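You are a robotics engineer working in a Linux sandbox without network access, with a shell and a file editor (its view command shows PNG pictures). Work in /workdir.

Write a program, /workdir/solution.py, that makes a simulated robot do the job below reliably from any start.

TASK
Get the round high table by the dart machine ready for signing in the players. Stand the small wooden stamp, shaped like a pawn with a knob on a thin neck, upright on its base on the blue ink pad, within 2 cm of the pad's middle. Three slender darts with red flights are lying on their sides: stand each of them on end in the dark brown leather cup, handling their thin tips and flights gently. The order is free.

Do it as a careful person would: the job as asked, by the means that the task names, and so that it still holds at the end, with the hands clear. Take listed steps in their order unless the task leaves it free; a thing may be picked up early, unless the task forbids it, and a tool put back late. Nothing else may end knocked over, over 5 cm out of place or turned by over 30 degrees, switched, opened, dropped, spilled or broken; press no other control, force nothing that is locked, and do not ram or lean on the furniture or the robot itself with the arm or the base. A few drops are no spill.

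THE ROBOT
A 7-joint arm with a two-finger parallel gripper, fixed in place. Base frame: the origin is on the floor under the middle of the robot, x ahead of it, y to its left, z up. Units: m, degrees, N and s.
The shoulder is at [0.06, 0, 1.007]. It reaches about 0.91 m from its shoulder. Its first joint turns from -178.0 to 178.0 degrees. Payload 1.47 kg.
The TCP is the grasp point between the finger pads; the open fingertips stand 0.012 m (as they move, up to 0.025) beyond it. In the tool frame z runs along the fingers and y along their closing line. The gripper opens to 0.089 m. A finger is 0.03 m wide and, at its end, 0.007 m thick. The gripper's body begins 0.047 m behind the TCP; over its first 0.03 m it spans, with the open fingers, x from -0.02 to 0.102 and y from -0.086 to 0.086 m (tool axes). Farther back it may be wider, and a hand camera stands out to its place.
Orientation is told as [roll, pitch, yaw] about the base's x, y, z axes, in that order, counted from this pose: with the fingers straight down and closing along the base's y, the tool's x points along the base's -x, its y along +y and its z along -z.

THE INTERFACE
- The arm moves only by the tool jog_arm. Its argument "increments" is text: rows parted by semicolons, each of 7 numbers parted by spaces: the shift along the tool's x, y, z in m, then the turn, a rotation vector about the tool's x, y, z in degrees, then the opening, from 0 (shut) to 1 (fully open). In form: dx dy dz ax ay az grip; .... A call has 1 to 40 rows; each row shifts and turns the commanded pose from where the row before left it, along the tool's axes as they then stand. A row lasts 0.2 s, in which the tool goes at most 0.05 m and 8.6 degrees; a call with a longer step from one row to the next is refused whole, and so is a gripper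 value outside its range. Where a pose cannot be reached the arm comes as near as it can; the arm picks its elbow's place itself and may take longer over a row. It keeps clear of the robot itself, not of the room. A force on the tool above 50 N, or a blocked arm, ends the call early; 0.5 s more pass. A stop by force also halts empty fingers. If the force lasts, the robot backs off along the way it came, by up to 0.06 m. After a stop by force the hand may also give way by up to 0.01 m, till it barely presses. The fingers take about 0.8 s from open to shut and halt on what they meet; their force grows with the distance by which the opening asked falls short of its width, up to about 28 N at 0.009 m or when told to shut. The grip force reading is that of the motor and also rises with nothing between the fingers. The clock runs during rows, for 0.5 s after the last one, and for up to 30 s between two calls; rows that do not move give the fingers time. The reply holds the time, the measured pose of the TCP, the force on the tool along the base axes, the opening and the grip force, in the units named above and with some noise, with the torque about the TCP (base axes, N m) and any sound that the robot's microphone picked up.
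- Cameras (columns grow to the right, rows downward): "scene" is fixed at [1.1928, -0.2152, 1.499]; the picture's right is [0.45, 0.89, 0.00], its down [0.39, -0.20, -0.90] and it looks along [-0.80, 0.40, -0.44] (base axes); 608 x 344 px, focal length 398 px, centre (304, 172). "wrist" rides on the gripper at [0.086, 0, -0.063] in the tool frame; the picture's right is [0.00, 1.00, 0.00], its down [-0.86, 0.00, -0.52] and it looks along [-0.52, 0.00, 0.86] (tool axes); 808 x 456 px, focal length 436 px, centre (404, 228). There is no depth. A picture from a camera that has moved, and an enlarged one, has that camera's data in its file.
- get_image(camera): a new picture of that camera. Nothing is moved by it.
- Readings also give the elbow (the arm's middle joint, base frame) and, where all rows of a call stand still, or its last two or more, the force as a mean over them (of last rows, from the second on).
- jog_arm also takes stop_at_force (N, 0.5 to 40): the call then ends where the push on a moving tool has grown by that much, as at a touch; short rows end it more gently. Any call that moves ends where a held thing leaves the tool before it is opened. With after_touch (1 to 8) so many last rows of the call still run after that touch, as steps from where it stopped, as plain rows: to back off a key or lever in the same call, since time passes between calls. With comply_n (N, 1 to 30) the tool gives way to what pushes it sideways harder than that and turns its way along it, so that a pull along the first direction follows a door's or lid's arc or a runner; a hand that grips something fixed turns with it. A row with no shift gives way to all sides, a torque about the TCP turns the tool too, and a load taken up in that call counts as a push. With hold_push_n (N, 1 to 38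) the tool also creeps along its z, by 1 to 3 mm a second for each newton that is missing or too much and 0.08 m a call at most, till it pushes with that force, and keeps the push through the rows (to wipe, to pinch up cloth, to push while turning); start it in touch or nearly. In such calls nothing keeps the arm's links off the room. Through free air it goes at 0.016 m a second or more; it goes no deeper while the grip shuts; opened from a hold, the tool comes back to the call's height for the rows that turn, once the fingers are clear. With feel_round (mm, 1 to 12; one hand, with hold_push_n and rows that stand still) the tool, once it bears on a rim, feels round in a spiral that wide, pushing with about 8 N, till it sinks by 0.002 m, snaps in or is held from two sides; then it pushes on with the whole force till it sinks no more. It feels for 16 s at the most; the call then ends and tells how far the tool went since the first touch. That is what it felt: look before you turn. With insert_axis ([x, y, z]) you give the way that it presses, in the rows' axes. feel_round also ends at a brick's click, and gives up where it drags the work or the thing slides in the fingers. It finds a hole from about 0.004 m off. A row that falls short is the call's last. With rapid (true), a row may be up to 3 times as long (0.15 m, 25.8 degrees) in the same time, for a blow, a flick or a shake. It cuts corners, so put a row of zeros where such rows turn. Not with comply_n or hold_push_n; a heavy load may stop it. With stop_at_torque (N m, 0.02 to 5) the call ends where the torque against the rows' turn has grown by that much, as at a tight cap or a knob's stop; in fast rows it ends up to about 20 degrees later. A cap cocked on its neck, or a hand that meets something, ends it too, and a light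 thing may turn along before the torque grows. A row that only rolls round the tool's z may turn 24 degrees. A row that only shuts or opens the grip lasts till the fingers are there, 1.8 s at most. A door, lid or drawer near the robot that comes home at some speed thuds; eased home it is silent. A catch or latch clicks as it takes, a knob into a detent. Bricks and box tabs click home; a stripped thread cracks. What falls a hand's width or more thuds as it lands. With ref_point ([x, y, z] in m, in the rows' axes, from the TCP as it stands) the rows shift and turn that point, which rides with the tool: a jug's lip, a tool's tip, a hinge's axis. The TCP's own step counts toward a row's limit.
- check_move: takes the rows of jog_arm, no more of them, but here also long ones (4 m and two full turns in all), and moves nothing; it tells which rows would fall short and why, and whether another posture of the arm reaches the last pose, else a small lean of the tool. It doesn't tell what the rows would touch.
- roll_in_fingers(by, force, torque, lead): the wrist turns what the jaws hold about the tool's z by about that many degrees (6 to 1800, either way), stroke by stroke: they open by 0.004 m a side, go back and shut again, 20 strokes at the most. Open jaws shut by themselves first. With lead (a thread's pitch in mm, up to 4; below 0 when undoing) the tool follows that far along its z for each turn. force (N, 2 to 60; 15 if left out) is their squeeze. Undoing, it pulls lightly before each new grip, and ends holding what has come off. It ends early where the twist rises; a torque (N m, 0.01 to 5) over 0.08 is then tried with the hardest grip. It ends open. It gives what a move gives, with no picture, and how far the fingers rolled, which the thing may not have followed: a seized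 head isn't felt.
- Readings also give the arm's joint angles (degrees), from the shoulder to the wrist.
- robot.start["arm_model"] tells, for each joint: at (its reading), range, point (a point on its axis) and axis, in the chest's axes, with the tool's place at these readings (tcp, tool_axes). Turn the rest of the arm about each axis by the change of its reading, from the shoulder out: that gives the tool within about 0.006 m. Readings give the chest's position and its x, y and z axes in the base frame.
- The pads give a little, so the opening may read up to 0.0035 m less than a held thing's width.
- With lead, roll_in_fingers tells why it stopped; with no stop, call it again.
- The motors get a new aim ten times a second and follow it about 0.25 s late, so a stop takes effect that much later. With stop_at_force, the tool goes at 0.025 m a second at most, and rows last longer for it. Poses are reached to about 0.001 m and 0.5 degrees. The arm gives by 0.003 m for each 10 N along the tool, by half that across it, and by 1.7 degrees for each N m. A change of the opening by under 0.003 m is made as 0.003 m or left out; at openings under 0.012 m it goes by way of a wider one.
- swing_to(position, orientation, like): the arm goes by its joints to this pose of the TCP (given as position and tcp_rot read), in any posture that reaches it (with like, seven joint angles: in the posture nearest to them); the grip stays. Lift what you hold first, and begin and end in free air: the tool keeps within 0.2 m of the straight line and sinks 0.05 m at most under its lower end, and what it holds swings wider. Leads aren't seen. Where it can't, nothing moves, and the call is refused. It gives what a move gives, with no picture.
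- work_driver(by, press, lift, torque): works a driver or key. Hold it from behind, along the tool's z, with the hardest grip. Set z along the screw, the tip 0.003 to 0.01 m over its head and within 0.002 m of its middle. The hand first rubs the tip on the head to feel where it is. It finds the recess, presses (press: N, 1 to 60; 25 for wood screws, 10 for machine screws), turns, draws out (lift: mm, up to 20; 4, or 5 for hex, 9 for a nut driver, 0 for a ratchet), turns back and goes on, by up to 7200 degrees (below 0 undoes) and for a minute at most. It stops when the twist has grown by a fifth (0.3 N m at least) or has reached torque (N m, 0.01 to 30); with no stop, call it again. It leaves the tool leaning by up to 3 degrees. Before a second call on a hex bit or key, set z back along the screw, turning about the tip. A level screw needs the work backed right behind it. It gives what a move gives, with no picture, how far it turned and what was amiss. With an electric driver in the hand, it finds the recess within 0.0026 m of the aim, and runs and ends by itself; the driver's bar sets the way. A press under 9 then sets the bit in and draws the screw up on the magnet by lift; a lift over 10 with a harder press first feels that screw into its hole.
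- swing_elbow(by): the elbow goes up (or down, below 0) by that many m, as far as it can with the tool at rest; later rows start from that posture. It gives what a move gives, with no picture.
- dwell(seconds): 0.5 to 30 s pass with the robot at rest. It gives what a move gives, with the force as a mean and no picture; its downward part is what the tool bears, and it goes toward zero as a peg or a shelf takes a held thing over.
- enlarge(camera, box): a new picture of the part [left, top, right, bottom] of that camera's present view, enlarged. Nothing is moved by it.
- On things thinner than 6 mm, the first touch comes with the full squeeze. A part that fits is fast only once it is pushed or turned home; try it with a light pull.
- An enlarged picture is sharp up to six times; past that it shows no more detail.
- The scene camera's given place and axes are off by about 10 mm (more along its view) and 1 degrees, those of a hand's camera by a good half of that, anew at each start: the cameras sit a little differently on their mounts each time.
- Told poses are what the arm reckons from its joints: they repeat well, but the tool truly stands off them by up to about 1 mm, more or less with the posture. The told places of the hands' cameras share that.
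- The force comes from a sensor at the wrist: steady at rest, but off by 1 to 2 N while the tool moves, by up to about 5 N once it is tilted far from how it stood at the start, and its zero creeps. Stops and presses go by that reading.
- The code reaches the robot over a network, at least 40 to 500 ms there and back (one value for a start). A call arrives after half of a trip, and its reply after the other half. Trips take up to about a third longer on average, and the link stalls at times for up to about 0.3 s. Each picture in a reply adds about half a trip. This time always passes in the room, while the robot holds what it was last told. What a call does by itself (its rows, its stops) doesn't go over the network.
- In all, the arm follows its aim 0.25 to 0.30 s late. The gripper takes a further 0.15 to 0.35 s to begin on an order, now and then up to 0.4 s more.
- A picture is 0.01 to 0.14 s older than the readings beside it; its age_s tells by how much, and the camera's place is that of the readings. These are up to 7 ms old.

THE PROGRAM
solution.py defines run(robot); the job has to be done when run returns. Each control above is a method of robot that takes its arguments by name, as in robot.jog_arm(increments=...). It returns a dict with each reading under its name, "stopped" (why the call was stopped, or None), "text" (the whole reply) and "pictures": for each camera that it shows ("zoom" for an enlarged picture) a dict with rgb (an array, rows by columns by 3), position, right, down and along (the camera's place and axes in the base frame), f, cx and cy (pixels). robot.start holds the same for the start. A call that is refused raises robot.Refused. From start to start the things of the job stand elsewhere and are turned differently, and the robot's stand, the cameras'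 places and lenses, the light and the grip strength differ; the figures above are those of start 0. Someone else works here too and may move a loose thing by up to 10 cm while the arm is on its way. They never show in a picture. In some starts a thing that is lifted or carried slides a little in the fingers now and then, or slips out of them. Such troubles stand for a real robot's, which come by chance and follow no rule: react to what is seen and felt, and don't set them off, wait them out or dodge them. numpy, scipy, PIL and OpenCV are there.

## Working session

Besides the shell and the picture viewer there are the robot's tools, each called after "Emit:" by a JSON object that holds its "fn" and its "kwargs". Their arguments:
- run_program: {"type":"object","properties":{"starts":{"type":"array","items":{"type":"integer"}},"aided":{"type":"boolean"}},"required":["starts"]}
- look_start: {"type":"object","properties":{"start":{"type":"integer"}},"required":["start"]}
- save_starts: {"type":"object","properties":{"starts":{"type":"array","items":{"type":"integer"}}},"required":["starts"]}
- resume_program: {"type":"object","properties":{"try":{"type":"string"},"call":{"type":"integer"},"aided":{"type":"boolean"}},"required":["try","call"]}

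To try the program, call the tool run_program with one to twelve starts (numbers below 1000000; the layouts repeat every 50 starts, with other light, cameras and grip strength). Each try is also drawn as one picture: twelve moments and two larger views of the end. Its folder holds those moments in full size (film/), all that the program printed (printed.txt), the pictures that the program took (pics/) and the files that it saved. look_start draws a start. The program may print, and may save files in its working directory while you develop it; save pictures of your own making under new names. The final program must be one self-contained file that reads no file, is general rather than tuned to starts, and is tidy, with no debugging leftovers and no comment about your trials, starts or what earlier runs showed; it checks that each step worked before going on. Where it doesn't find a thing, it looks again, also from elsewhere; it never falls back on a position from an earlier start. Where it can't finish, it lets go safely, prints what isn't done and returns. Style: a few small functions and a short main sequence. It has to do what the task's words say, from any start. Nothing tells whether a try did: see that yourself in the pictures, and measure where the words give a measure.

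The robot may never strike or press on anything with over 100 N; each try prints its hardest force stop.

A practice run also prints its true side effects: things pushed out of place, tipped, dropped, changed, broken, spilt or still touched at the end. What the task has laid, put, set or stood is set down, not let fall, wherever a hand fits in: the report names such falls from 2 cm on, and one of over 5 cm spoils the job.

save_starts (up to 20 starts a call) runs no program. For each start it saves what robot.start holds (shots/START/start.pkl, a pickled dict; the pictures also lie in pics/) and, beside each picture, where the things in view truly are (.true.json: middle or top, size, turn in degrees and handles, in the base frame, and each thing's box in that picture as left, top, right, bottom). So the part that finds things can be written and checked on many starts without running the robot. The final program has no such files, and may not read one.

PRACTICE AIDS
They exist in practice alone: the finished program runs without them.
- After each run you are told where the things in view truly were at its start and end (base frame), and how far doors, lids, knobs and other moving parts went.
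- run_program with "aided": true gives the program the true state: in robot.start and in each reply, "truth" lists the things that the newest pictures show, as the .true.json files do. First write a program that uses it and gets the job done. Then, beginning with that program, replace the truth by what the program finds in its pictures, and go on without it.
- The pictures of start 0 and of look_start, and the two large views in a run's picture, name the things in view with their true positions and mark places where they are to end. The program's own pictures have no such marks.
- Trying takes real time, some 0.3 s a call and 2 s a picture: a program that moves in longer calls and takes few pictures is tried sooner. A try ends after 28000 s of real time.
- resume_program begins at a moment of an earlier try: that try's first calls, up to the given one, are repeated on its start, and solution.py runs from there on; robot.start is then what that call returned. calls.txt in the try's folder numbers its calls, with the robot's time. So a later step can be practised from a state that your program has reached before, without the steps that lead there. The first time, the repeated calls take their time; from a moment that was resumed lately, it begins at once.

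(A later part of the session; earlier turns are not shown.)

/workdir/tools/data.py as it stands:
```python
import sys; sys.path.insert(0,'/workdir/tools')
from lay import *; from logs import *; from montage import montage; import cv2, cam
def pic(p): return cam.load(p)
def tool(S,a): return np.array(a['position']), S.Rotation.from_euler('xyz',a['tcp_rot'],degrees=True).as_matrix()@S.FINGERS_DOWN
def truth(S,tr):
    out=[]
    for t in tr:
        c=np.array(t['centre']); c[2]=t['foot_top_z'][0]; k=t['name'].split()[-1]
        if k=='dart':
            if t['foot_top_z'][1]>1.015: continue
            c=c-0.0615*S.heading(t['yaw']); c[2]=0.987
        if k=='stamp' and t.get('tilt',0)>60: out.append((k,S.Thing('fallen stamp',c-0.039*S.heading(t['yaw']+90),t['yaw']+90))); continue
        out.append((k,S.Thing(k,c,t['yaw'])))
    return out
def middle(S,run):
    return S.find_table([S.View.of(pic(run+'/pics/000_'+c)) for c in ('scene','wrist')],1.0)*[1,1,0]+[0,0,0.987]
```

```bash
cd /workdir && cat dev/p5_job.py
```

```text
# ---------------------------------------------------------------- taking a thing

SPARE = 0.004  # room that every planned pose keeps


def low_corner(rot):
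    """From the TCP to the lowest corner of the fingers, on their middle plane."""
    return FINGER_END * rot[..., 2] - FINGER_HALF * np.sign(rot[..., 2:, 0].round(3)) * rot[..., 0]


def approach(arm, position, rot, wide, narrow):
    """Stages on the way to a grip: high and near, both with a free view of the thing, just above it, and there."""
    near = position + 0.04 * UP - 0.08 * rot[..., 2] * [1, 1, 0]
    high = near + 0.11 * UP + 0.05 * inward(arm, position)
    return [(high, rot, wide), (near, rot, wide), (position + 0.012 * UP, rot, narrow), (position, rot, narrow)]


def cheapest(cost, spare):
    """Index of the cheapest way that has room, wider room counting for it; None if there is none."""
    cost = np.where(spare > SPARE, cost - 400 * spare.clip(0, 0.02), np.inf)
    return cost.argmin() if np.isfinite(cost.min()) else None


def close_in(arm, eye, table, thing, pose, wide, narrow):
    """Comes down to just above a grip, measuring the thing twice on the way. `pose` gives the grip for the thing."""
    arm.tried.append(pose())
    high = approach(arm, *pose(), wide, narrow)[0]
    arm.travel(arm.model.solve(high[0][None], high[1][None])[0][0], table.posts())
    arm.jaws(wide)
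    for stage in (1, 2):
        eye.confirm(table, thing)
        stages, q = approach(arm, *pose(), wide, narrow)[stage:], arm.posture[None]
        for position, rot, opening in stages:
            q = arm.model.refine(q, position, rot)[0]
            if arm.model.room(q, opening, table.posts(thing))[0] < -0.002:
                raise Trouble("something is in the hand's way")
        arm.move(*stages[0])


def lift(arm, table, thing, points):
    """Lifts a gripped thing, given by these points, away from what is next to it, and notes where it came from."""
    position, rot = arm.aim
    table.things.remove(thing)
    arm.load, arm.taken = (points - position) @ rot, (arm.posture, position, rot)
    ways = heading(bearing(inward(arm, position)) + np.array([0, 45, -45, 90, -90, 135, -135, 180]))
    spots = position + 0.025 * UP + 0.012 * ways
    q, reached = arm.model.refine(np.tile(arm.posture, (len(spots), 1)), spots, rot)
    room = arm.model.room(q, arm.reading["opening"], table.posts(), arm.load).clip(None, 0.02).round(3)
    arm.move(spots[np.where(reached, room, -1).argmax()], step=0.008)


def put_back(arm, table):
    """Sets the held thing down where it was taken or, if there is no way there, on what is under it."""
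    q, position, rot = arm.taken
    with suppress(Trouble):
        arm.travel(arm.model.refine(q[None], position[None] + 0.025 * UP, rot[None])[0][0], table.posts())
    if arm.load is not None:
        arm.feel(np.append(arm.aim[0][:2], position[2]), beyond=0.01)
        arm.let_go(arm.reading["opening"] + 0.014)


# ---------------------------------------------------------------- the stamp

ROUND_KNOB, OVER_PAD = 0.06, 0.035  # the opening; the height from which the stamp is lowered by feel


def stamp_pose(stamp):
    """The middle of the stamp's sole, and its axes: x along the base, z toward the knob."""
    if stamp.shape == "stamp":
        return stamp.place, stamp.axes
    return stamp.place + STAMP_BASE[1][1] * UP, turn(UP, stamp.yaw + 90) @ turn(heading(0), 90)


def knob_pose(stamp, rot):
    """Poses with the knob well between the fingers, which stay above what the stamp rests on."""
    sole, axes = stamp_pose(stamp)
    knob, corner = sole + KNOB_HEIGHT * axes[:, 2], low_corner(rot)
    toward_corner = np.maximum(-0.2, 1 + (knob[2] - stamp.place[2] - 0.003) / corner[..., 2:])
    return knob - toward_corner * corner, rot


def pad_ways(arm, table, stamp, position, rot):
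    """For a stamp taken in this pose: places above the pad, postures there with the pad in view, the best one."""
    askew, (sole, axes) = np.arange(0, 360, 15.0), stamp_pose(stamp)
    load = (sole + box_points(*STAMP_BASE) @ axes.T - position) @ rot
    motion = turn(UP, table.pad.yaw + askew) @ axes.T
    goal, rot = table.pad.place + PAD_HEIGHT * UP + motion @ (position - sole), motion @ rot
    above = goal + OVER_PAD * UP
    spots = goal, goal - 0.05 * rot[..., 2], above, above - 0.04 * rot[..., 0] * [1, 1, 0]
    q, spare = arm.model.rate([(spot, rot, ROUND_KNOB) for spot in spots], table.posts(stamp, table.pad), load)
    return above, q, cheapest(0.3 * np.abs(wrapped(askew, 180)) + 8 * np.abs(q - arm.posture).sum(1), spare)


def knob_grip(arm, table):
    """Tool axes in which the knob can be taken and the stamp then stood on the pad."""
    stamp, neck = table.stamp, stamp_pose(table.stamp)[1][:, 2]
    azimuth, slant = np.array(list(product(stamp.yaw + np.arange(0.0, 360, 15), (0.0, 15, 30, 45, 55)))).T
    rot = slanted(azimuth, slant)
    q, spare = arm.model.rate(approach(arm, *knob_pose(stamp, rot), FULL_OPENING, ROUND_KNOB), table.posts(stamp))
    askew = np.abs(rot[:, :, 1] @ neck)
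    spare[askew > 0.3] = -1  # a finger would meet the neck
    spare[~arm.worth_trying(*knob_pose(stamp, rot))] = -1
    cost = 0.3 * np.abs(slant - 15) + 4 * np.abs(q[:, 6]) + 40 * (rot[:, :, 2] @ neck > -0.6) + 60 * askew
    while (best := cheapest(cost, spare)) is not None:
        if pad_ways(arm, table, stamp, *knob_pose(stamp, rot[best]))[2] is not None:
            return rot[best]
        spare[best] = -1
    return None


def take_stamp(arm, eye, table, stamp, rot):
    close_in(arm, eye, table, stamp, lambda: knob_pose(stamp, rot), FULL_OPENING, ROUND_KNOB)
    arm.feel(*knob_pose(stamp, rot))
    if not 0.02 < arm.jaws(0.0) < 0.034:
        arm.jaws(ROUND_KNOB)
        raise Trouble("the fingers missed the stamp's knob")
    sole, axes = stamp_pose(stamp)
    lift(arm, table, stamp, sole + box_points(*STAMP_BASE) @ axes.T)


def set_stamp_on_pad(arm, eye, table, stamp):
    pad, place = table.pad, table.pad.place
    above, q, best = pad_ways(arm, table, stamp, *arm.taken[1:])
    if best is None:
        raise Trouble("the pad is out of reach")
    arm.travel(q[best], table.posts())
    eye.confirm(table, pad)
    arm.move(above[best] + pad.place - place, step=0.012)
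    if not arm.feel(arm.aim[0] - OVER_PAD * UP, beyond=0.018, force=3.0):
        raise Trouble("the stamp met no pad")
    arm.let_go(ROUND_KNOB)
    table.things.append(Thing("stamp", pad.place + PAD_HEIGHT * UP, pad.yaw))
    arm.draw_back(0.05)


def move_stamp(arm, eye, table):
    """Stands the stamp on the pad, if that is to do and can be done; tells whether it was."""
    stamp = table.stamp
    if None in (stamp, table.pad) or table.stamp_stands() or (rot := knob_grip(arm, table)) is None:
        return False
    take_stamp(arm, eye, table, stamp, rot)
    set_stamp_on_pad(arm, eye, table, stamp)
    return True


# ---------------------------------------------------------------- the darts

ON_SHAFT, ON_BARREL = 0.074, 0.030  # where the fingers' low corner meets a dart
LEAN = 12.0  # of a dart that is let go in the cup, away from the hand
LANE = FLIGHT_HALF + 0.003  # half the width that the fingers and a held dart need among the flights in the cup


def dart_pose(place, yaw, along, facing, slant):
    """Poses with the fingers on the table, astride a dart. They face its flight (0) or its tip (180), or nearly so."""
    rot = slanted(yaw + facing, slant)
    return place + np.asarray(along)[..., None] * heading(yaw) - low_corner(rot), rot


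def astride(facing):
    """Opening that takes in a dart which lies this much askew."""
    return NARROW + 0.035 * np.abs(np.tan(np.radians(facing)))


def squared(dart, along, facing):
    """Points on a dart's axis, from the barrel's front end on, once shut fingers have turned it their way."""
    from_grip = np.linspace(0, DART_END, 9) - np.asarray(along)[..., None]
    way = heading(dart.yaw + wrapped(facing, 180))
    return (dart.at(along) + DART_AXIS * UP)[..., None, :] + from_grip[..., None] * way[..., None, :]


def choose_dart_grip(arm, table, dart, alongs, skews, ends, slants, shove=0.0):
    """The least skewed grip (place along the dart, facing, slant) that has room, or None.

    As it turns, the dart may push no other thing farther than `shove`.
    """
    posts, widths = table.posts(dart), np.repeat([DART_AXIS, FLIGHT_HALF], [6, 3])
    least_gap = min(0.0, gap_to(posts[1:], squared(dart, 0.0, 0.0), widths)) - shove - 0.001
    for skew in skews:
        facings = {end + way * skew for end in ends for way in (1, -1)}
        along, facing, slant = np.array(list(product(alongs, facings, slants)), float).T
        pose = dart_pose(dart.place, dart.yaw, along, facing, slant)
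        q, spare = arm.model.rate(approach(arm, *pose, max(LOOKING, astride(skew)), astride(skew)), posts)
        spare[(gap_to(posts[1:], squared(dart, along, facing), widths) < least_gap) | ~arm.worth_trying(*pose)] = -1
        best = cheapest(1000 * np.abs(along - alongs[0]) + 0.2 * np.abs(slant - slants[0]) + 4 * np.abs(q[:, 6]), spare)
        if best is not None:
            return along[best], facing[best], slant[best]
    return None


def cup_grip(arm, table, dart):
    """A grip on the shaft with the fingers slanted toward the tip: only so do they fit into the cup's mouth."""
    return choose_dart_grip(arm, table, dart, alongs=[ON_SHAFT], skews=[0], ends=[180], slants=[50, 45])


def any_grip(arm, table, dart):
    """A grip on the barrel. Fingers that come askew turn the dart as they shut."""
    return choose_dart_grip(arm, table, dart, alongs=[ON_BARREL, 0.012, 0.062], skews=[0, 10, 20, 30, 45],
                            ends=[0, 180], slants=[20, 8, 30, 40, 50, 60])


def tight_grip(arm, table, dart):
    """For a dart close beside something: a grip at either end of barrel and shaft, with the hand leaning either way."""
    return choose_dart_grip(arm, table, dart, alongs=[0.005, 0.078, ON_BARREL], skews=[0, 15, 30, 45, 55],
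                            ends=[0, 180], slants=[20, 40, 60, -15, -30], shove=0.032)


def take_dart(arm, eye, table, dart, grip):
    """Returns the grip as it is once the fingers have squared the dart."""
    along, facing, slant = grip
    opening = astride(facing)
    close_in(arm, eye, table, dart, lambda: dart_pose(dart.place, dart.yaw, *grip), max(LOOKING, opening), opening)
    if not arm.feel(arm.aim[0] - 0.012 * UP, beyond=0.02):
        raise Trouble("the fingers met no table")
    if arm.opening > 0.03:  # the fingertips go forward as they shut
        arm.move(arm.aim[0] + 0.002 * UP)
    thinnest, thickest = (0.003, 0.005) if along == ON_SHAFT else (0.002, 0.012)
    if not thinnest < arm.jaws(0.0) < thickest:
        eye.doubted.append(replace(dart))
        arm.jaws(NARROW)
        raise Trouble("the fingers missed the dart")
    axis = squared(dart, along, facing)
    axis[:, 2] = arm.position[2] + low_corner(arm.rot)[2] + DART_AXIS
    lift(arm, table, dart, axis)
    return along, facing - wrapped(facing, 180), slant


def free_spot(arm, table, grip):
    """Where to lay a held dart so that it is easily taken for the cup: the posture above it, and the dart there."""
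    middles = level_grid(table.middle, TABLE_RADIUS, 0.03).reshape(-1, 3)
    middles, yaws = np.repeat(middles, 18, 0), np.tile(np.arange(0, 360, 20.0), len(middles))
    places = middles - 0.05 * heading(yaws)
    outline = places[:, None] + np.linspace(TIP, DART_END, 9)[:, None] * heading(yaws)[:, None]
    posts = table.posts()
    free = (level_distance(outline, table.middle).max(1) < TABLE_RADIUS - 0.04) & (gap_to(posts[1:], outline) > 0.03)
    cost = level_distance(middles, arm.position) + 0.002 * np.abs(wrapped(yaws - bearing(inward(arm, middles))))
    order = np.flatnonzero(free)[cost[free].argsort()]
    for next_grip in ((ON_SHAFT, 180, 50), (ON_BARREL, 0, 8)):  # the second takes one more laying
        for some in np.array_split(order, len(order) // 100 + 1):
            position, rot = dart_pose(places[some], yaws[some], *grip)
            q, spare = arm.model.rate([(position, rot, NARROW), (position + 0.025 * UP, rot, NARROW)], posts)
            spare[~arm.worth_trying(*dart_pose(places[some], yaws[some], *next_grip))] = -1
            for nudge in (-0.015, 0.015):
                if (spare > 0.012).any():
                    again = dart_pose(places[some] + nudge * inward(arm, places[some]), yaws[some], *next_grip)
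                    spare = np.minimum(spare, arm.model.rate(approach(arm, *again, LOOKING, NARROW), posts)[1])
            if (good := spare > 0.012).any():
                return q[good.argmax()], Thing("dart", places[some][good.argmax()], yaws[some][good.argmax()])
    raise Trouble("there is no free spot to lay the dart on")


def lay_dart_anew(arm, table, grip):
    q, laid = free_spot(arm, table, grip)
    arm.travel(q, table.posts())
    arm.feel(arm.aim[0] - 0.025 * UP, beyond=0.01)
    arm.let_go(NARROW)
    table.things.append(laid)
    arm.move(arm.aim[0] + 0.025 * UP)


def cup_stages(table, load, azimuth, offset, brush):
    """Stages that bring a held dart into the cup from each azimuth, how far in it ends, how far off the bottom.

    The fingers keep `offset` to the left of the cup's middle, and may push flights aside by `brush`.
    """
    ahead, left, front, axis = heading(azimuth), heading(azimuth + 90), load[0], unit(load[-1] - load[0])
    middle, half_mouth = table.cup.place + offset * left, np.sqrt(CUP_INSIDE ** 2 - (0.013 + abs(offset)) ** 2)
    forward, in_lane = ahead @ table.flights.T, np.abs(left @ table.flights.T - offset) < LANE - brush
    reach = np.minimum(half_mouth - 0.0105, np.where(in_lane, forward, 1).min(1, initial=1) - 0.007)
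    foot = reach - (CUP_HEIGHT - CUP_FLOOR) * np.tan(np.radians(LEAN))
    upright = np.degrees(np.arctan2(-axis[0], -axis[2]))

    def pose(along, height, lean):
        rot = slanted(azimuth + 180, lean - upright)
        return middle + np.multiply(along, ahead.T).T + np.multiply.outer(height, UP) - rot @ front, rot

    position, rot = pose(foot, CUP_FLOOR, LEAN)
    near_rim = middle + CUP_HEIGHT * UP - half_mouth * ahead
    overlap = FINGER_HALF + 0.002 - np.einsum("ni,ni->n", near_rim - position, rot[:, :, 0])
    under_hand = (forward < -0.020).any(1)
    gap = np.maximum(np.where(under_hand, 0.012, 0.001), overlap / -rot[:, 2, 0])
    poses = [pose(-0.04, CUP_HEIGHT + 0.055, LEAN), pose(foot - 0.002, CUP_HEIGHT + 0.025, LEAN),
             pose(foot - 0.002, CUP_FLOOR + gap + 0.045, LEAN - 6), pose(foot, CUP_FLOOR + gap, LEAN)]
    return [(*p, NARROW) for p in poses], reach, gap


def side_costs(table, azimuth, usable):
    """The first two darts are to lean 84 degrees apart, if they can, so that the last one can go between them."""
    if len(table.flights) == 0:
        return 30 * ~np.any([np.roll(usable, way * 7) & np.roll(usable, way * 14) for way in (1, -1)], axis=0)
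    apart = wrapped(azimuth - bearing(table.flights.mean(0)))
    between = np.round((azimuth - apart / 2) / 6).astype(int) % len(azimuth)
    return bool(table.darts) * (0.5 * np.abs(np.abs(apart) - 84) + 15 * ~usable[between])


def choose_cup_lane(arm, table):
    """The lane (azimuth, offset, brush) in which a held dart gets deep into the cup, past the flights in it."""
    azimuth = np.arange(0.0, 360, 6)
    for brush, offset in product(np.linspace(0, LANE, 5), (0.0, 0.004, -0.004, 0.008, -0.008)):
        stages, reach, gap = cup_stages(table, arm.load, azimuth, offset, brush)
        if (deep := (gap < 0.018) & arm.worth_trying(*stages[2][:2])).any():
            q, spare = arm.model.rate(stages, table.posts(table.cup))
            cost = 4000 * gap - 2000 * reach + np.abs(q - arm.posture).sum(1)
            best = cheapest(cost + side_costs(table, azimuth, spare > 2 * SPARE), np.where(deep, spare, -1))
            if best is not None:
                return azimuth[best:best + 1], offset, brush
    raise Trouble("the hand cannot get a dart into the cup")


def lower_in_cup(arm, position, rot):
    """Lowers the held dart by feel; if it comes to sit on another dart, it is tried to either side of that."""
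    arm.feel(position, rot, force=1.5)
    for aside in (0.008, -0.016):
        if arm.position[2] > position[2] + 0.015:
            arm.move(arm.aim[0] + aside * rot[:, 1] + 0.002 * UP, step=0.004)
            arm.feel(position, rot, force=1.5)


def leave_cup(arm):
    """Lets the dart lean onto the wall and opens the fingers only as far as there is room for them."""
    arm.let_go(0.012)
    position, rot = arm.aim
    arm.move(position - 0.03 * rot[:, 2], step=0.008)
    arm.move(position - 0.05 * rot[:, 2] + 0.005 * UP, opening=0.04, step=0.005)
    arm.glide(position - 0.10 * rot[:, 2] + 0.03 * UP, opening=FULL_OPENING)


def stand_dart_in_cup(arm, eye, table):
    def stage(index):
        position, rot, _ = cup_stages(table, arm.load, *lane)[0][index]
        return position[0], rot[0]

    lane = choose_cup_lane(arm, table)
    arm.travel(arm.model.solve(*(part[None] for part in stage(0)))[0][0], table.posts())
    table.over_cup = True
    eye.confirm(table, table.cup)
    arm.move(*stage(1))
    eye.confirm(table, table.cup)
    if arm.feel(*stage(2), force=SURE_TOUCH, step=0.005):
        arm.tried.append(stage(2))
        arm.move(*stage(1))
        raise Trouble("the dart met something at the cup's mouth")
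    table.in_cup, table.over_cup = table.in_cup + 1, False
    table.flights = np.vstack([table.flights, 0.03 * heading(lane[0])])
    try:
        lower_in_cup(arm, *stage(3))
    finally:
        leave_cup(arm)


def move_a_dart(arm, eye, table, darts):
    """Puts one of these darts in the cup, or else lays one so that it can be; tells whether it could do either."""
    darts = sorted(darts, key=lambda dart: level_distance(dart.place, arm.model.shoulder))
    for choose, dart in product((cup_grip, any_grip, tight_grip), darts):
        if table.cup and (grip := choose(arm, table, dart)):
            grip = take_dart(arm, eye, table, dart, grip)
            if choose is cup_grip:
                stand_dart_in_cup(arm, eye, table)
            else:
                lay_dart_anew(arm, table, grip)
            return True
    return False


# ---------------------------------------------------------------- the job

MOST_STEPS = 30


def next_step(arm, eye, table):
    """First the darts that a full pad or cup would shut in, then the stamp, then the other darts."""
    goals = [thing.place for thing in (table.pad, table.cup) if thing]
    close = [dart for dart in table.darts if any(level_distance(goal, dart.at(ON_BARREL)) < 0.11 for goal in goals)]
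    if move_a_dart(arm, eye, table, close) or move_stamp(arm, eye, table) or move_a_dart(arm, eye, table, table.darts):
        return True
    eye.doubted += map(replace, table.darts)
    arm.tried.clear()
    return False


def get_clear(arm, table):
    """Ends a step that went wrong with nothing in the hand, and the hand clear of the table."""
    with suppress(Trouble, arm.robot.Refused):
        if arm.load is not None:
            put_back(arm, table)
    with suppress(Trouble, arm.robot.Refused):
        arm.glide(arm.aim[0] + 0.05 * UP + 0.02 * inward(arm, arm.position))


def left_to_do(table):
    left = [] if table.stamp_stands() else ["the stamp was not seen to stand on the pad"]
    if darts := max(DARTS - table.in_cup, len(table.darts)):
        left.append(f"{darts} of the darts not seen to go into the cup")
    return left


def run(robot):
    """Looks and takes one step at a time, till nothing is left to do or no step can be taken."""
    arm = Arm(robot)
    eye, table = Eye(arm), Table(find_table(map(View.of, robot.start["pictures"].values()), HIGH_TABLE))
    idle = 0
    for _ in range(MOST_STEPS):
        try:
            if not eye.mount.any():
                eye.calibrate(table)
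            eye.survey(table)
            if not left_to_do(table):
                break
            idle = 0 if next_step(arm, eye, table) else idle + 1
            if idle == 2:
                break
        except (Trouble, robot.Refused) as trouble:
            print(f"Starting the step anew: {trouble}.")
            get_clear(arm, table)
    print("Not done: " + "; ".join(left_to_do(table)) if left_to_do(table) else "Done.")
```

Emit:
{"fn": "run_program", "kwargs": {"starts": [880576,537298,654159,268853,778820,376951,834820,724985,989230,883388,412707,561443]}}

```text
start 880576: the program ran to its end; ended at 399 s after 216 calls; force stops 0; side effects: none; picture: runs/023_start880576/film.png
truly, at the start (base frame, m): rubber stamp middle [0.506, 0.216, 1.026], turned -135.0 degrees; ink pad middle [0.583, 0.365, 0.994], turned -135.0 degrees; soft-tip dart middle [0.614, 0.268, 0.992], turned -160.0 degrees; dice cup middle [0.437, 0.099, 1.032], turned 146.0 degrees; soft-tip dart middle [0.644, 0.19, 0.992], turned -137.0 degrees; soft-tip dart middle [0.794, 0.274, 0.992], turned 34.0 degrees
truly, at the end (base frame, m): rubber stamp middle [0.582, 0.365, 1.039], turned -135.0 degrees; ink pad middle [0.583, 0.365, 0.994], turned -135.0 degrees; soft-tip dart middle [0.439, 0.075, 1.052], turned -75.0 degrees; dice cup middle [0.437, 0.099, 1.032], turned 146.0 degrees; soft-tip dart middle [0.46, 0.096, 1.051], turned -31.0 degrees; soft-tip dart middle [0.445, 0.083, 1.052], turned -64.0 degrees
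Done.

start 537298: the program ran to its end; ended at 308 s after 188 calls; force stops 0; side effects: none; picture: runs/023_start537298/film.png
truly, at the start (base frame, m): rubber stamp middle [0.563, 0.446, 1.026], turned -135.0 degrees; ink pad middle [0.456, 0.385, 0.994], turned -47.0 degrees; soft-tip dart middle [0.444, 0.191, 0.992], turned -80.0 degrees; dice cup middle [0.321, 0.255, 1.032], turned 68.0 degrees; soft-tip dart middle [0.556, 0.268, 0.992], turned -130.0 degrees; soft-tip dart middle [0.624, 0.175, 0.992], turned 132.0 degrees
truly, at the end (base frame, m): rubber stamp middle [0.457, 0.387, 1.039], turned -47.0 degrees; ink pad middle [0.456, 0.385, 0.994], turned -47.0 degrees; soft-tip dart middle [0.344, 0.261, 1.052], turned 1.0 degrees; dice cup middle [0.321, 0.255, 1.032], turned 68.0 degrees; soft-tip dart middle [0.324, 0.232, 1.052], turned -72.0 degrees; soft-tip dart middle [0.331, 0.241, 1.051], turned -58.0 degrees
Done.

start 654159: the program ran to its end; ended at 372 s after 230 calls; force stops 0; side effects: none; picture: runs/023_start654159/film.png
truly, at the start (base frame, m): rubber stamp middle [0.537, 0.202, 1.026], turned -135.0 degrees; ink pad middle [0.493, 0.276, 0.994], turned 60.0 degrees; soft-tip dart middle [0.679, 0.227, 0.992], turned 14.0 degrees; dice cup middle [0.474, 0.089, 1.032], turned -107.0 degrees; soft-tip dart middle [0.621, 0.087, 0.992], turned 42.0 degrees; soft-tip dart middle [0.712, 0.037, 0.992], turned 60.0 degrees
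truly, at the end (base frame, m): rubber stamp middle [0.493, 0.276, 1.039], turned -120.0 degrees; ink pad middle [0.493, 0.277, 0.994], turned 60.0 degrees; soft-tip dart middle [0.492, 0.103, 1.052], turned 32.0 degrees; dice cup middle [0.474, 0.089, 1.032], turned -107.0 degrees; soft-tip dart middle [0.489, 0.071, 1.052], turned -47.0 degrees; soft-tip dart middle [0.49, 0.083, 1.051], turned -22.0 degrees; brass token middle [0.623, 0.34, 0.988], turned 109.0 degrees
Done.

start 268853: the program ran to its end; ended at 285 s after 178 calls; force stops 0; side effects: none; picture: runs/023_start268853/film.png
truly, at the start (base frame, m): rubber stamp middle [0.62, -0.074, 1.026], turned 180.0 degrees; ink pad middle [0.498, -0.054, 0.994], turned 85.0 degrees; soft-tip dart middle [0.611, -0.31, 0.992], turned 179.0 degrees; dice cup middle [0.334, -0.209, 1.032], turned -87.0 degrees; soft-tip dart middle [0.533, -0.377, 0.992], turned -177.0 degrees; soft-tip dart middle [0.533, -0.457, 0.992], turned 178.0 degrees
truly, at the end (base frame, m): rubber stamp middle [0.499, -0.054, 1.039], turned 85.0 degrees; ink pad middle [0.498, -0.054, 0.994], turned 85.0 degrees; soft-tip dart middle [0.321, -0.209, 1.052], turned 175.0 degrees; dice cup middle [0.334, -0.209, 1.032], turned -87.0 degrees; soft-tip dart middle [0.328, -0.231, 1.051], turned -135.0 degrees; soft-tip dart middle [0.311, -0.208, 1.052], turned -176.0 degrees
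Done.

start 778820: the program ran to its end; ended at 405 s after 243 calls; force stops 0; side effects: none; picture: runs/023_start778820/film.png
truly, at the start (base frame, m): rubber stamp middle [0.495, 0.215, 1.026], turned -135.0 degrees; ink pad middle [0.535, 0.386, 0.994], turned 118.0 degrees; soft-tip dart middle [0.567, 0.187, 0.992], turned -132.0 degrees; dice cup middle [0.564, -0.004, 1.032], turned 82.0 degrees; soft-tip dart middle [0.658, 0.145, 0.992], turned 17.0 degrees; soft-tip dart middle [0.717, 0.052, 0.992], turned -130.0 degrees
truly, at the end (base frame, m): rubber stamp middle [0.535, 0.385, 1.039], turned -92.0 degrees; ink pad middle [0.535, 0.386, 0.994], turned 118.0 degrees; soft-tip dart middle [0.584, -0.015, 1.052], turned -28.0 degrees; dice cup middle [0.564, -0.004, 1.032], turned 82.0 degrees; soft-tip dart middle [0.579, 0.013, 1.052], turned 29.0 degrees; soft-tip dart middle [0.58, 0.004, 1.051], turned 23.0 degrees
Starting the step anew: the held thing left the fingers.
Done.

start 376951: the program ran to its end; ended at 305 s after 193 calls; force stops 0; side effects: none; picture: runs/023_start376951/film.png
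truly, at the start (base frame, m): rubber stamp middle [0.344, -0.489, 1.026], turned 135.0 degrees; ink pad middle [0.342, -0.614, 0.994], turned -51.0 degrees; soft-tip dart middle [0.291, -0.76, 0.992], turned 139.0 degrees; dice cup middle [0.279, -0.419, 1.032], turned -57.0 degrees; soft-tip dart middle [0.198, -0.848, 0.992], turned 53.0 degrees; soft-tip dart middle [0.084, -0.8, 0.992], turned 148.0 degrees
truly, at the end (base frame, m): rubber stamp middle [0.342, -0.613, 1.039], turned 129.0 degrees; ink pad middle [0.342, -0.614, 0.994], turned -51.0 degrees; soft-tip dart middle [0.256, -0.426, 1.052], turned -137.0 degrees; dice cup middle [0.279, -0.42, 1.032], turned -57.0 degrees; soft-tip dart middle [0.265, -0.422, 1.052], turned -171.0 degrees; soft-tip dart middle [0.28, -0.442, 1.052], turned -102.0 degrees
Done.

start 834820: the program ran to its end; ended at 322 s after 191 calls; force stops 0; side effects: none; picture: runs/023_start834820/film.png
truly, at the start (base frame, m): rubber stamp middle [0.495, 0.215, 1.026], turned -135.0 degrees; ink pad middle [0.534, 0.386, 0.994], turned 118.0 degrees; soft-tip dart middle [0.567, 0.187, 0.992], turned -132.0 degrees; dice cup middle [0.564, -0.003, 1.032], turned 82.0 degrees; soft-tip dart middle [0.658, 0.146, 0.992], turned 17.0 degrees; soft-tip dart middle [0.717, 0.052, 0.992], turned -129.0 degrees
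truly, at the end (base frame, m): rubber stamp middle [0.534, 0.386, 1.039], turned -92.0 degrees; ink pad middle [0.534, 0.386, 0.994], turned 118.0 degrees; soft-tip dart middle [0.583, -0.015, 1.052], turned -33.0 degrees; dice cup middle [0.564, -0.003, 1.032], turned 82.0 degrees; soft-tip dart middle [0.579, 0.014, 1.052], turned 53.0 degrees; soft-tip dart middle [0.571, 0.008, 1.052], turned 44.0 degrees
Done.

start 724985: the program ran to its end; ended at 322 s after 188 calls; force stops 0; side effects: none; picture: runs/023_start724985/film.png
truly, at the start (base frame, m): rubber stamp middle [0.525, 0.383, 1.026], turned -135.0 degrees; ink pad middle [0.487, 0.46, 0.994], turned -135.0 degrees; soft-tip dart middle [0.525, 0.299, 0.992], turned -132.0 degrees; dice cup middle [0.501, 0.1, 1.032], turned -146.0 degrees; soft-tip dart middle [0.557, 0.267, 0.992], turned -130.0 degrees; soft-tip dart middle [0.717, 0.257, 0.992], turned 62.0 degrees
truly, at the end (base frame, m): rubber stamp middle [0.488, 0.459, 1.039], turned -134.0 degrees; ink pad middle [0.487, 0.46, 0.994], turned -135.0 degrees; soft-tip dart middle [0.518, 0.083, 1.052], turned -36.0 degrees; dice cup middle [0.501, 0.1, 1.032], turned -146.0 degrees; soft-tip dart middle [0.52, 0.115, 1.052], turned 22.0 degrees; soft-tip dart middle [0.513, 0.092, 1.052], turned -46.0 degrees
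Done.

start 989230: the program ran to its end; ended at 352 s after 214 calls; force stops 0; side effects: none; picture: runs/023_start989230/film.png
truly, at the start (base frame, m): rubber stamp middle [0.4, 0.242, 1.026], turned -135.0 degrees; ink pad middle [0.513, 0.327, 0.994], turned 103.0 degrees; soft-tip dart middle [0.554, 0.154, 0.992], turned 35.0 degrees; dice cup middle [0.355, 0.075, 1.032], turned 46.0 degrees; soft-tip dart middle [0.492, 0.055, 0.992], turned -49.0 degrees; soft-tip dart middle [0.633, 0.074, 0.992], turned 63.0 degrees; brass token middle [0.609, 0.414, 0.988], turned 109.0 degrees
truly, at the end (base frame, m): rubber stamp middle [0.514, 0.327, 1.039], turned -107.0 degrees; ink pad middle [0.513, 0.327, 0.994], turned 103.0 degrees; soft-tip dart middle [0.343, 0.094, 1.051], turned 138.0 degrees; dice cup middle [0.355, 0.075, 1.032], turned 46.0 degrees; soft-tip dart middle [0.332, 0.066, 1.052], turned -163.0 degrees; soft-tip dart middle [0.34, 0.074, 1.052], turned 180.0 degrees
Starting the step anew: the fingers missed the dart.
Done.

start 883388: the program ran to its end; ended at 412 s after 246 calls; force stops 0; side effects: none; picture: runs/023_start883388/film.png
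truly, at the start (base frame, m): rubber stamp middle [0.637, -0.156, 1.026], turned 180.0 degrees; ink pad middle [0.48, -0.153, 0.994], turned 36.0 degrees; soft-tip dart middle [0.552, -0.321, 0.992], turned 41.0 degrees; dice cup middle [0.413, -0.377, 1.032], turned -109.0 degrees; soft-tip dart middle [0.54, -0.406, 0.992], turned -175.0 degrees; soft-tip dart middle [0.658, -0.505, 0.992], turned -34.0 degrees
truly, at the end (base frame, m): rubber stamp middle [0.477, -0.154, 1.039], turned -145.0 degrees; ink pad middle [0.48, -0.153, 0.994], turned 36.0 degrees; soft-tip dart middle [0.405, -0.399, 1.052], turned -106.0 degrees; dice cup middle [0.413, -0.377, 1.032], turned -109.0 degrees; soft-tip dart middle [0.433, -0.388, 1.051], turned -51.0 degrees; soft-tip dart middle [0.41, -0.392, 1.052], turned -109.0 degrees; brass token middle [0.731, -0.25, 0.988], turned 64.0 degrees
Starting the step anew: the dart is no longer where it was.
Done.

start 412707: the program ran to its end; ended at 292 s after 171 calls; force stops 0; side effects: none; picture: runs/023_start412707/film.png
truly, at the start (base frame, m): rubber stamp middle [0.477, 0.315, 1.026], turned -135.0 degrees; ink pad middle [0.643, 0.336, 0.994], turned -162.0 degrees; soft-tip dart middle [0.615, 0.147, 0.992], turned 36.0 degrees; dice cup middle [0.404, 0.194, 1.032], turned 150.0 degrees; soft-tip dart middle [0.738, 0.086, 0.992], turned -130.0 degrees; soft-tip dart middle [0.769, 0.055, 0.992], turned -137.0 degrees
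truly, at the end (base frame, m): rubber stamp middle [0.642, 0.336, 1.039], turned -163.0 degrees; ink pad middle [0.643, 0.336, 0.994], turned -162.0 degrees; soft-tip dart middle [0.409, 0.177, 1.052], turned -73.0 degrees; dice cup middle [0.404, 0.194, 1.032], turned 150.0 degrees; soft-tip dart middle [0.398, 0.171, 1.052], turned -86.0 degrees; soft-tip dart middle [0.427, 0.19, 1.052], turned -20.0 degrees
Done.

start 561443: the program ran to its end; ended at 467 s after 279 calls; force stops 0; side effects: none; picture: runs/023_start561443/film.png
truly, at the start (base frame, m): rubber stamp middle [0.61, 0.257, 1.026], turned 135.0 degrees; ink pad middle [0.658, 0.339, 0.994], turned -145.0 degrees; soft-tip dart middle [0.571, 0.181, 0.992], turned 108.0 degrees; dice cup middle [0.404, 0.37, 1.032], turned -8.0 degrees; soft-tip dart middle [0.644, 0.02, 0.992], turned -51.0 degrees; soft-tip dart middle [0.484, 0.039, 0.992], turned -24.0 degrees
truly, at the end (base frame, m): rubber stamp middle [0.658, 0.34, 1.039], turned 155.0 degrees; ink pad middle [0.658, 0.339, 0.994], turned -145.0 degrees; soft-tip dart middle [0.384, 0.381, 1.051], turned 131.0 degrees; dice cup middle [0.404, 0.37, 1.032], turned -8.0 degrees; soft-tip dart middle [0.407, 0.388, 1.052], turned 72.0 degrees; soft-tip dart middle [0.417, 0.389, 1.052], turned 72.0 degrees
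Starting the step anew: the held thing left the fingers.
Starting the step anew: the held thing left the fingers.
Done.
```

View /workdir/runs/023_start561443/film.png

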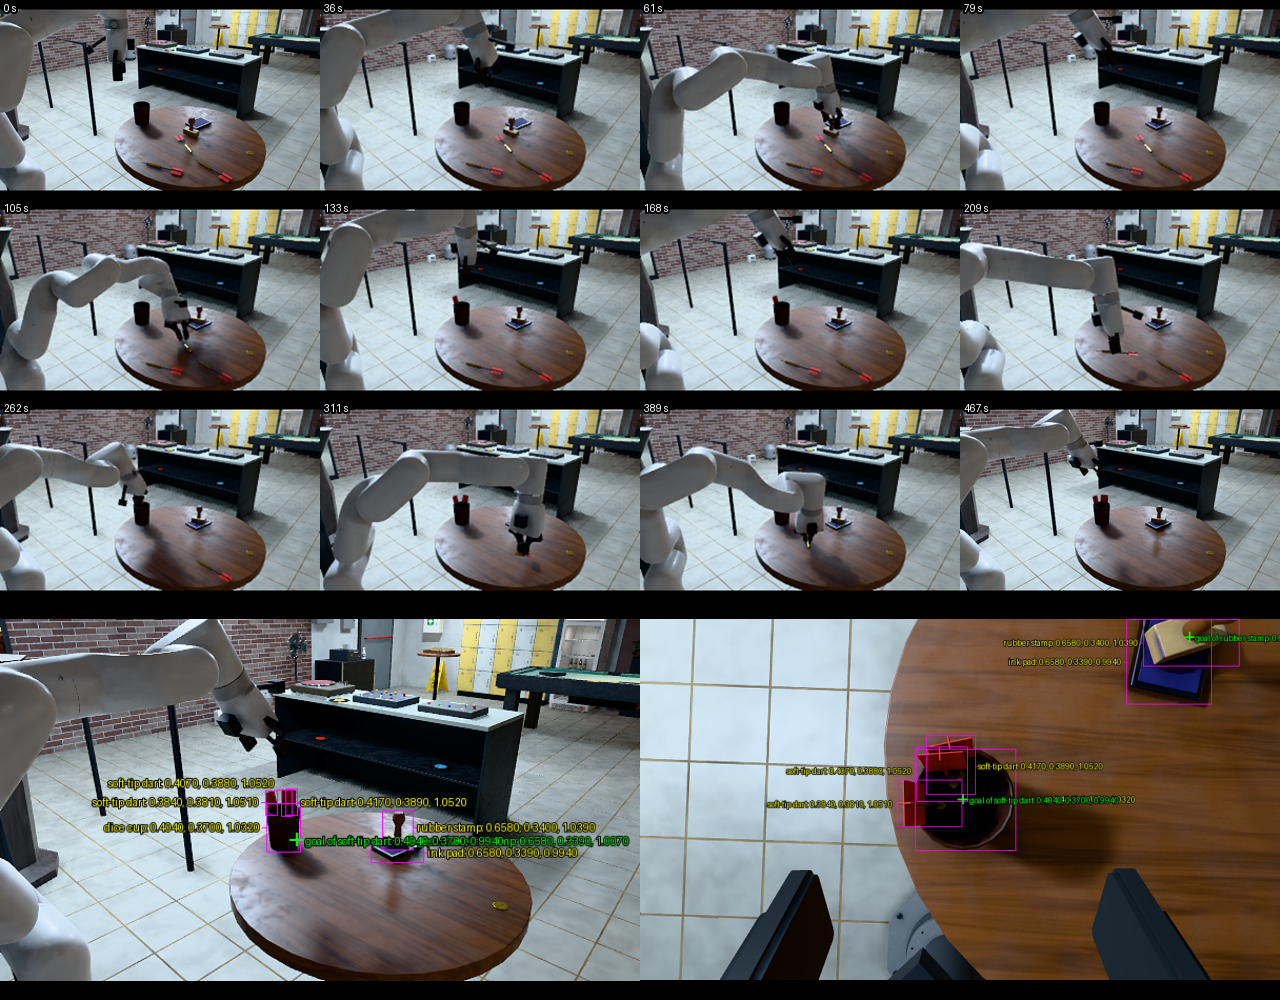

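View /workdir/runs/023_start778820/film.png

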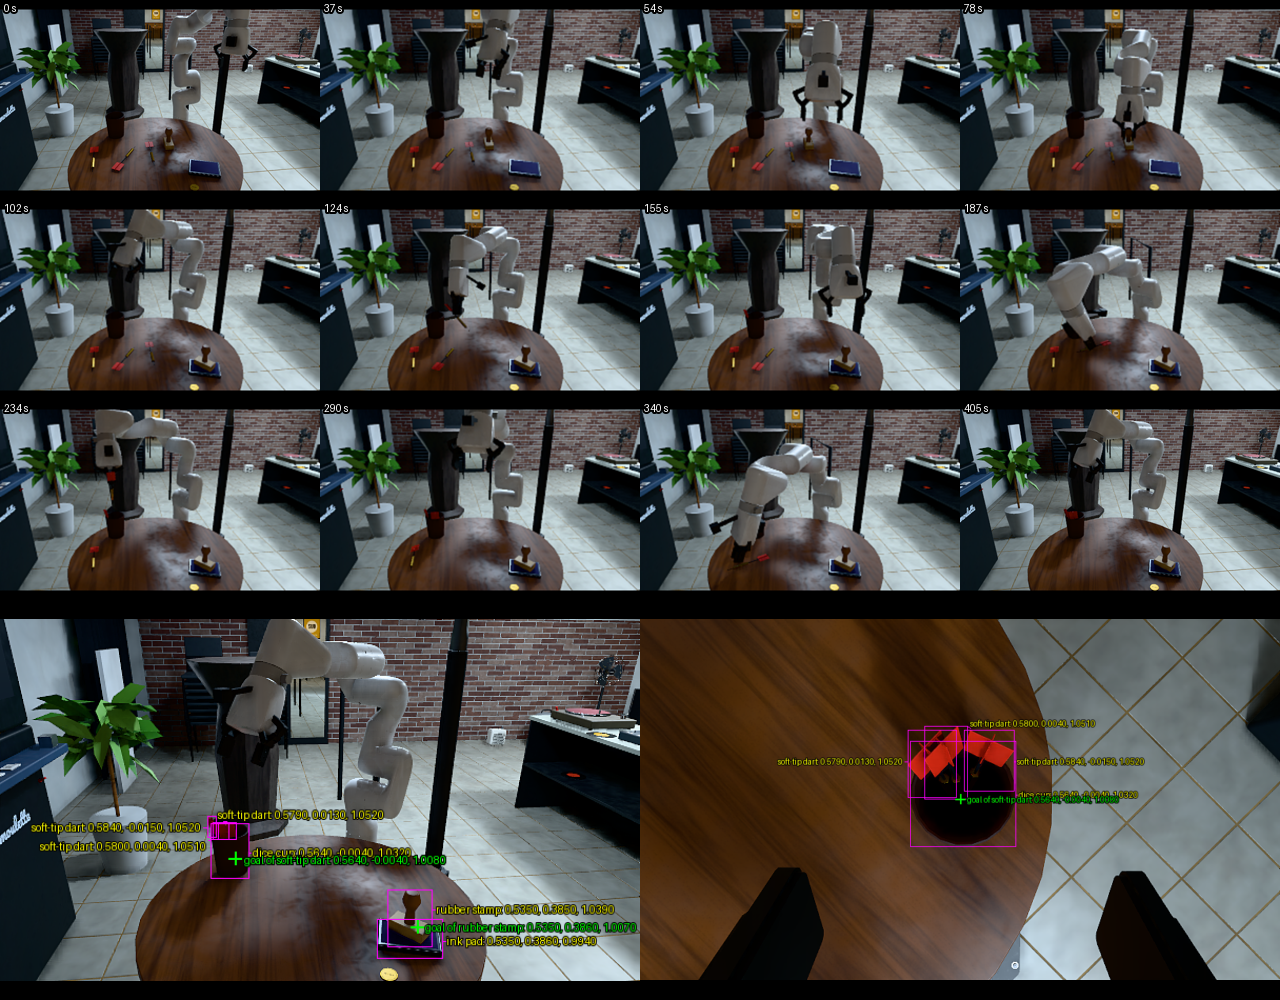

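```bash
cd /workdir && ls runs/023_start561443 runs/023_start561443/film && for s in 561443 778820; do echo == $s; grep -n -i -E "left|stop|thud|sound" runs/023_start$s/calls.txt | cut -c1-220 | head -40; done; head -5 runs/023_start561443/calls.txt | cut -c1-300; cat tools/replay.py
```

```text
runs/023_start561443:
calls.txt
film
film.png
pics
printed.txt
solution.py

runs/023_start561443/film:
00_0s.png
01_36s.png
02_61s.png
03_79s.png
04_105s.png
05_133s.png
06_168s.png
07_209s.png
08_262s.png
09_311s.png
10_389s.png
11_467s.png
== 561443
== 778820
1 1.8 s swing_to
2 3.7 s swing_to
3 5.5 s swing_to
4 5.7 s get_image
5 8.2 s swing_to
from data import *
import glob,types,warnings; warnings.simplefilter('ignore')
S=build(['p1_arm','p2_table','p3_see','p4_eye','p5_job'])
def shot(path):
    p=pic(path[:-4]); v=S.View.of(p)
    mountrot=np.column_stack([[0,1,0],[-np.cos(np.radians(31.1)),0,-np.sin(np.radians(31.1))],[-np.sin(np.radians(31.1)),0,np.cos(np.radians(31.1))]])
    rot=v.axes@mountrot.T; pos=v.position-rot@S.CAMERA_AT
    return v,[pos+np.vstack([f,f-0.02*S.UP])@rot.T for f in np.split(S.finger_points(0.089),2)]
def setup(run):
    calls=[l.split() for l in open(run+'/calls.txt')]
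    imgs=[int(c[0]) for c in calls if c[-1]=='get_image']; pics=sorted(glob.glob(run+'/pics/*_wrist.png'),key=lambda p:int(p.split('/')[-1].split('_')[0]))[1:]
    eye=S.Eye(None); it=iter(pics); eye.shoot=lambda:shot(next(it)); eye.aim=lambda *a:True; eye.overviews=lambda t:[(),()]
    T=S.Table(S.find_table([S.View.of(pic(run+'/pics/000_'+c)) for c in ('scene','wrist')],1.0)); eye.calibrate(T)
    return eye,T,dict(zip(imgs,pics))
if __name__=='__main__':
    eye,T,P=setup(sys.argv[1]); print(eye.mount,T.middle); ims=[]; F=S.Table(T.middle)
    for w in map(int,sys.argv[2:]):
        v=eye.clear(*shot(P[w])); im=(255*(cv2.imread(P[w])/255.)**0.8).astype(np.uint8)
        for t in S.sightings(v,F):
            print(w,t.shape,t.place.round(3),round(t.yaw),round(t.doubt,2))
            for o in S.PATTERNS[t.shape].outlines:
                for q in v.pixels(t.spots(o.far)): cv2.circle(im,tuple(np.round(q).astype(int)),1,(0,255,0),-1)
        ims.append(im)
    montage(ims,'view/m.png',2 if len(ims)<7 else 3,1.0 if len(ims)<7 else 0.7,sys.argv[2:])
```

```bash
cd /workdir && for s in 561443 778820 989230 883388; do echo == $s; cat runs/023_start$s/printed.txt; awk '{printf "%s:%s ", $1, substr($4,1,1)} END {print ""}' runs/023_start$s/calls.txt; done; ls runs/023_start778820/pics | head -20
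```

```text
== 561443
Starting the step anew: the held thing left the fingers.
Starting the step anew: the held thing left the fingers.
Done.
1:s 2:s 3:s 4:g 5:s 6:g 7:s 8:s 9:g 10:s 11:s 12:g 13:s 14:s 15:g 16:s 17:s 18:g 19:s 20:g 21:s 22:s 23:g 24:s 25:g 26:s 27:g 28:s 29:j 30:g 31:j 32:g 33:j 34:j 35:j 36:j 37:s 38:g 39:j 40:j 41:j 42:j 43:s 44:j 45:g 46:s 47:g 48:s 49:g 50:s 51:g 52:s 53:g 54:s 55:s 56:j 57:g 58:j 59:g 60:j 61:j 62:j 63:j 64:s 65:s 66:g 67:j 68:g 69:j 70:j 71:j 72:j 73:j 74:j 75:s 76:s 77:g 78:s 79:g 80:s 81:g 82:s 83:g 84:s 85:g 86:s 87:j 88:g 89:j 90:g 91:j 92:j 93:j 94:j 95:j 96:s 97:j 98:g 99:s 100:g 101:s 102:g 103:s 104:g 105:s 106:g 107:s 108:g 109:s 110:g 111:s 112:g 113:s 114:g 115:s 116:j 117:g 118:j 119:g 120:j 121:j 122:j 123:j 124:s 125:s 126:s 127:s 128:j 129:j 130:j 131:s 132:s 133:s 134:j 135:g 136:s 137:g 138:s 139:g 140:s 141:g 142:s 143:s 144:j 145:g 146:j 147:g 148:j 149:j 150:j 151:j 152:s 153:s 154:g 155:j 156:g 157:j 158:j 159:j 160:j 161:j 162:j 163:s 164:s 165:s 166:g 167:s 168:g 169:s 170:g 171:s 172:g 173:s 174:s 175:j 176:g 177:j 178:g 179:j 180:j 181:j 182:j 183:s 184:s 185:s 186:s 187:j 188:j 189:j 190:s 191:s 192:s 193:j 194:g 195:s 196:g 197:s 198:g 199:s 200:g 201:s 202:s 203:j 204:g 205:j 206:g 207:j 208:j 209:j 210:j 211:s 212:j 213:s 214:s 215:s 216:j 217:g 218:s 219:g 220:s 221:g 222:s 223:g 224:s 225:s 226:j 227:g 228:j 229:g 230:j 231:j 232:j 233:j 234:s 235:s 236:j 237:j 238:j 239:s 240:s 241:s 242:j 243:g 244:s 245:g 246:s 247:g 248:s 249:g 250:s 251:j 252:g 253:j 254:g 255:j 256:j 257:j 258:j 259:s 260:s 261:g 262:j 263:g 264:j 265:j 266:j 267:j 268:j 269:j 270:s 271:s 272:s 273:g 274:s 275:g 276:s 277:g 278:s 279:g 
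== 778820
Starting the step anew: the held thing left the fingers.
Done.
1:s 2:s 3:s 4:g 5:s 6:g 7:s 8:s 9:g 10:s 11:s 12:g 13:s 14:s 15:g 16:s 17:s 18:g 19:s 20:g 21:s 22:s 23:g 24:s 25:g 26:s 27:g 28:s 29:g 30:s 31:g 32:s 33:g 34:s 35:g 36:s 37:g 38:s 39:j 40:g 41:j 42:g 43:j 44:j 45:j 46:j 47:s 48:g 49:j 50:j 51:j 52:j 53:s 54:j 55:g 56:s 57:g 58:s 59:g 60:s 61:g 62:s 63:g 64:s 65:s 66:j 67:g 68:j 69:g 70:j 71:j 72:j 73:j 74:s 75:s 76:g 77:j 78:g 79:j 80:j 81:j 82:j 83:j 84:j 85:s 86:s 87:s 88:g 89:s 90:g 91:s 92:g 93:s 94:g 95:s 96:g 97:s 98:j 99:g 100:j 101:g 102:j 103:j 104:j 105:j 106:s 107:s 108:s 109:j 110:j 111:j 112:s 113:s 114:s 115:j 116:g 117:s 118:g 119:s 120:g 121:s 122:g 123:s 124:g 125:s 126:s 127:j 128:g 129:j 130:g 131:j 132:j 133:j 134:j 135:s 136:s 137:s 138:g 139:j 140:g 141:j 142:j 143:j 144:j 145:j 146:j 147:s 148:s 149:g 150:s 151:g 152:s 153:g 154:s 155:g 156:s 157:g 158:s 159:j 160:g 161:j 162:g 163:j 164:j 165:j 166:j 167:s 168:j 169:s 170:j 171:g 172:s 173:g 174:s 175:g 176:s 177:g 178:s 179:g 180:s 181:g 182:s 183:g 184:s 185:g 186:s 187:g 188:s 189:g 190:s 191:j 192:g 193:j 194:g 195:j 196:j 197:j 198:j 199:s 200:s 201:j 202:j 203:j 204:s 205:s 206:j 207:g 208:s 209:g 210:s 211:g 212:s 213:g 214:s 215:s 216:j 217:g 218:j 219:g 220:j 221:j 222:j 223:j 224:s 225:s 226:g 227:j 228:g 229:j 230:j 231:j 232:j 233:j 234:j 235:s 236:s 237:g 238:s 239:g 240:s 241:g 242:s 243:g 
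== 989230
Starting the step anew: the fingers missed the dart.
Done.
1:s 2:s 3:s 4:g 5:s 6:g 7:s 8:s 9:g 10:s 11:s 12:g 13:s 14:s 15:g 16:s 17:s 18:g 19:s 20:g 21:s 22:s 23:g 24:s 25:g 26:s 27:j 28:g 29:j 30:g 31:j 32:j 33:j 34:j 35:s 36:g 37:j 38:j 39:j 40:j 41:s 42:j 43:g 44:s 45:g 46:s 47:g 48:s 49:g 50:s 51:s 52:s 53:j 54:g 55:j 56:g 57:j 58:j 59:j 60:j 61:s 62:s 63:s 64:g 65:j 66:g 67:j 68:j 69:j 70:j 71:j 72:j 73:s 74:g 75:s 76:g 77:s 78:g 79:s 80:g 81:s 82:j 83:g 84:j 85:g 86:j 87:j 88:j 89:j 90:s 91:s 92:s 93:j 94:j 95:j 96:s 97:s 98:s 99:j 100:g 101:s 102:g 103:s 104:g 105:s 106:g 107:s 108:s 109:j 110:g 111:j 112:g 113:j 114:j 115:j 116:j 117:s 118:s 119:g 120:j 121:g 122:j 123:j 124:j 125:j 126:j 127:j 128:s 129:g 130:s 131:g 132:s 133:g 134:s 135:g 136:s 137:s 138:j 139:g 140:j 141:g 142:j 143:j 144:j 145:j 146:j 147:s 148:s 149:j 150:g 151:s 152:g 153:s 154:g 155:s 156:g 157:s 158:s 159:j 160:g 161:j 162:g 163:j 164:j 165:j 166:j 167:s 168:s 169:s 170:s 171:s 172:j 173:j 174:j 175:s 176:s 177:s 178:j 179:g 180:s 181:g 182:s 183:g 184:s 185:g 186:s 187:s 188:j 189:g 190:j 191:g 192:j 193:j 194:j 195:j 196:s 197:s 198:g 199:j 200:g 201:j 202:j 203:j 204:j 205:j 206:j 207:s 208:g 209:s 210:g 211:s 212:g 213:s 214:g 
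== 883388
Starting the step anew: the dart is no longer where it was.
Done.
1:s 2:s 3:s 4:g 5:s 6:g 7:s 8:s 9:g 10:s 11:s 12:g 13:s 14:s 15:g 16:s 17:s 18:g 19:s 20:g 21:s 22:g 23:s 24:g 25:s 26:j 27:g 28:j 29:g 30:j 31:j 32:j 33:j 34:s 35:g 36:j 37:j 38:j 39:j 40:s 41:j 42:g 43:s 44:g 45:s 46:s 47:g 48:s 49:g 50:s 51:s 52:j 53:g 54:j 55:g 56:j 57:j 58:j 59:j 60:s 61:j 62:j 63:j 64:s 65:s 66:j 67:g 68:s 69:g 70:s 71:s 72:g 73:s 74:g 75:s 76:s 77:j 78:g 79:j 80:g 81:j 82:s 83:s 84:j 85:g 86:s 87:g 88:s 89:s 90:g 91:s 92:g 93:s 94:s 95:j 96:g 97:j 98:g 99:j 100:j 101:j 102:j 103:s 104:s 105:s 106:s 107:g 108:j 109:g 110:j 111:j 112:j 113:j 114:j 115:j 116:s 117:s 118:g 119:s 120:g 121:s 122:s 123:g 124:s 125:g 126:s 127:s 128:j 129:g 130:j 131:g 132:j 133:j 134:j 135:j 136:s 137:s 138:s 139:j 140:j 141:j 142:s 143:s 144:s 145:j 146:g 147:s 148:g 149:s 150:s 151:g 152:s 153:g 154:s 155:s 156:j 157:g 158:j 159:g 160:j 161:j 162:j 163:j 164:s 165:s 166:g 167:j 168:g 169:j 170:j 171:j 172:j 173:j 174:j 175:s 176:s 177:s 178:g 179:s 180:g 181:s 182:s 183:g 184:s 185:g 186:s 187:s 188:j 189:g 190:j 191:g 192:j 193:j 194:j 195:j 196:s 197:s 198:j 199:j 200:j 201:j 202:s 203:s 204:s 205:j 206:g 207:s 208:g 209:s 210:s 211:g 212:s 213:g 214:s 215:s 216:j 217:g 218:j 219:g 220:j 221:j 222:j 223:j 224:s 225:s 226:s 227:s 228:g 229:j 230:g 231:j 232:j 233:j 234:j 235:j 236:j 237:s 238:s 239:g 240:s 241:g 242:s 243:s 244:g 245:s 246:g 
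000_scene.json
000_scene.png
000_wrist.json
000_wrist.png
004_wrist.json
004_wrist.png
007_wrist.json
007_wrist.png
011_wrist.json
011_wrist.png
015_wrist.json
015_wrist.png
018_wrist.json
018_wrist.png
022_wrist.json
022_wrist.png
025_wrist.json
025_wrist.png
028_wrist.json
028_wrist.png
```

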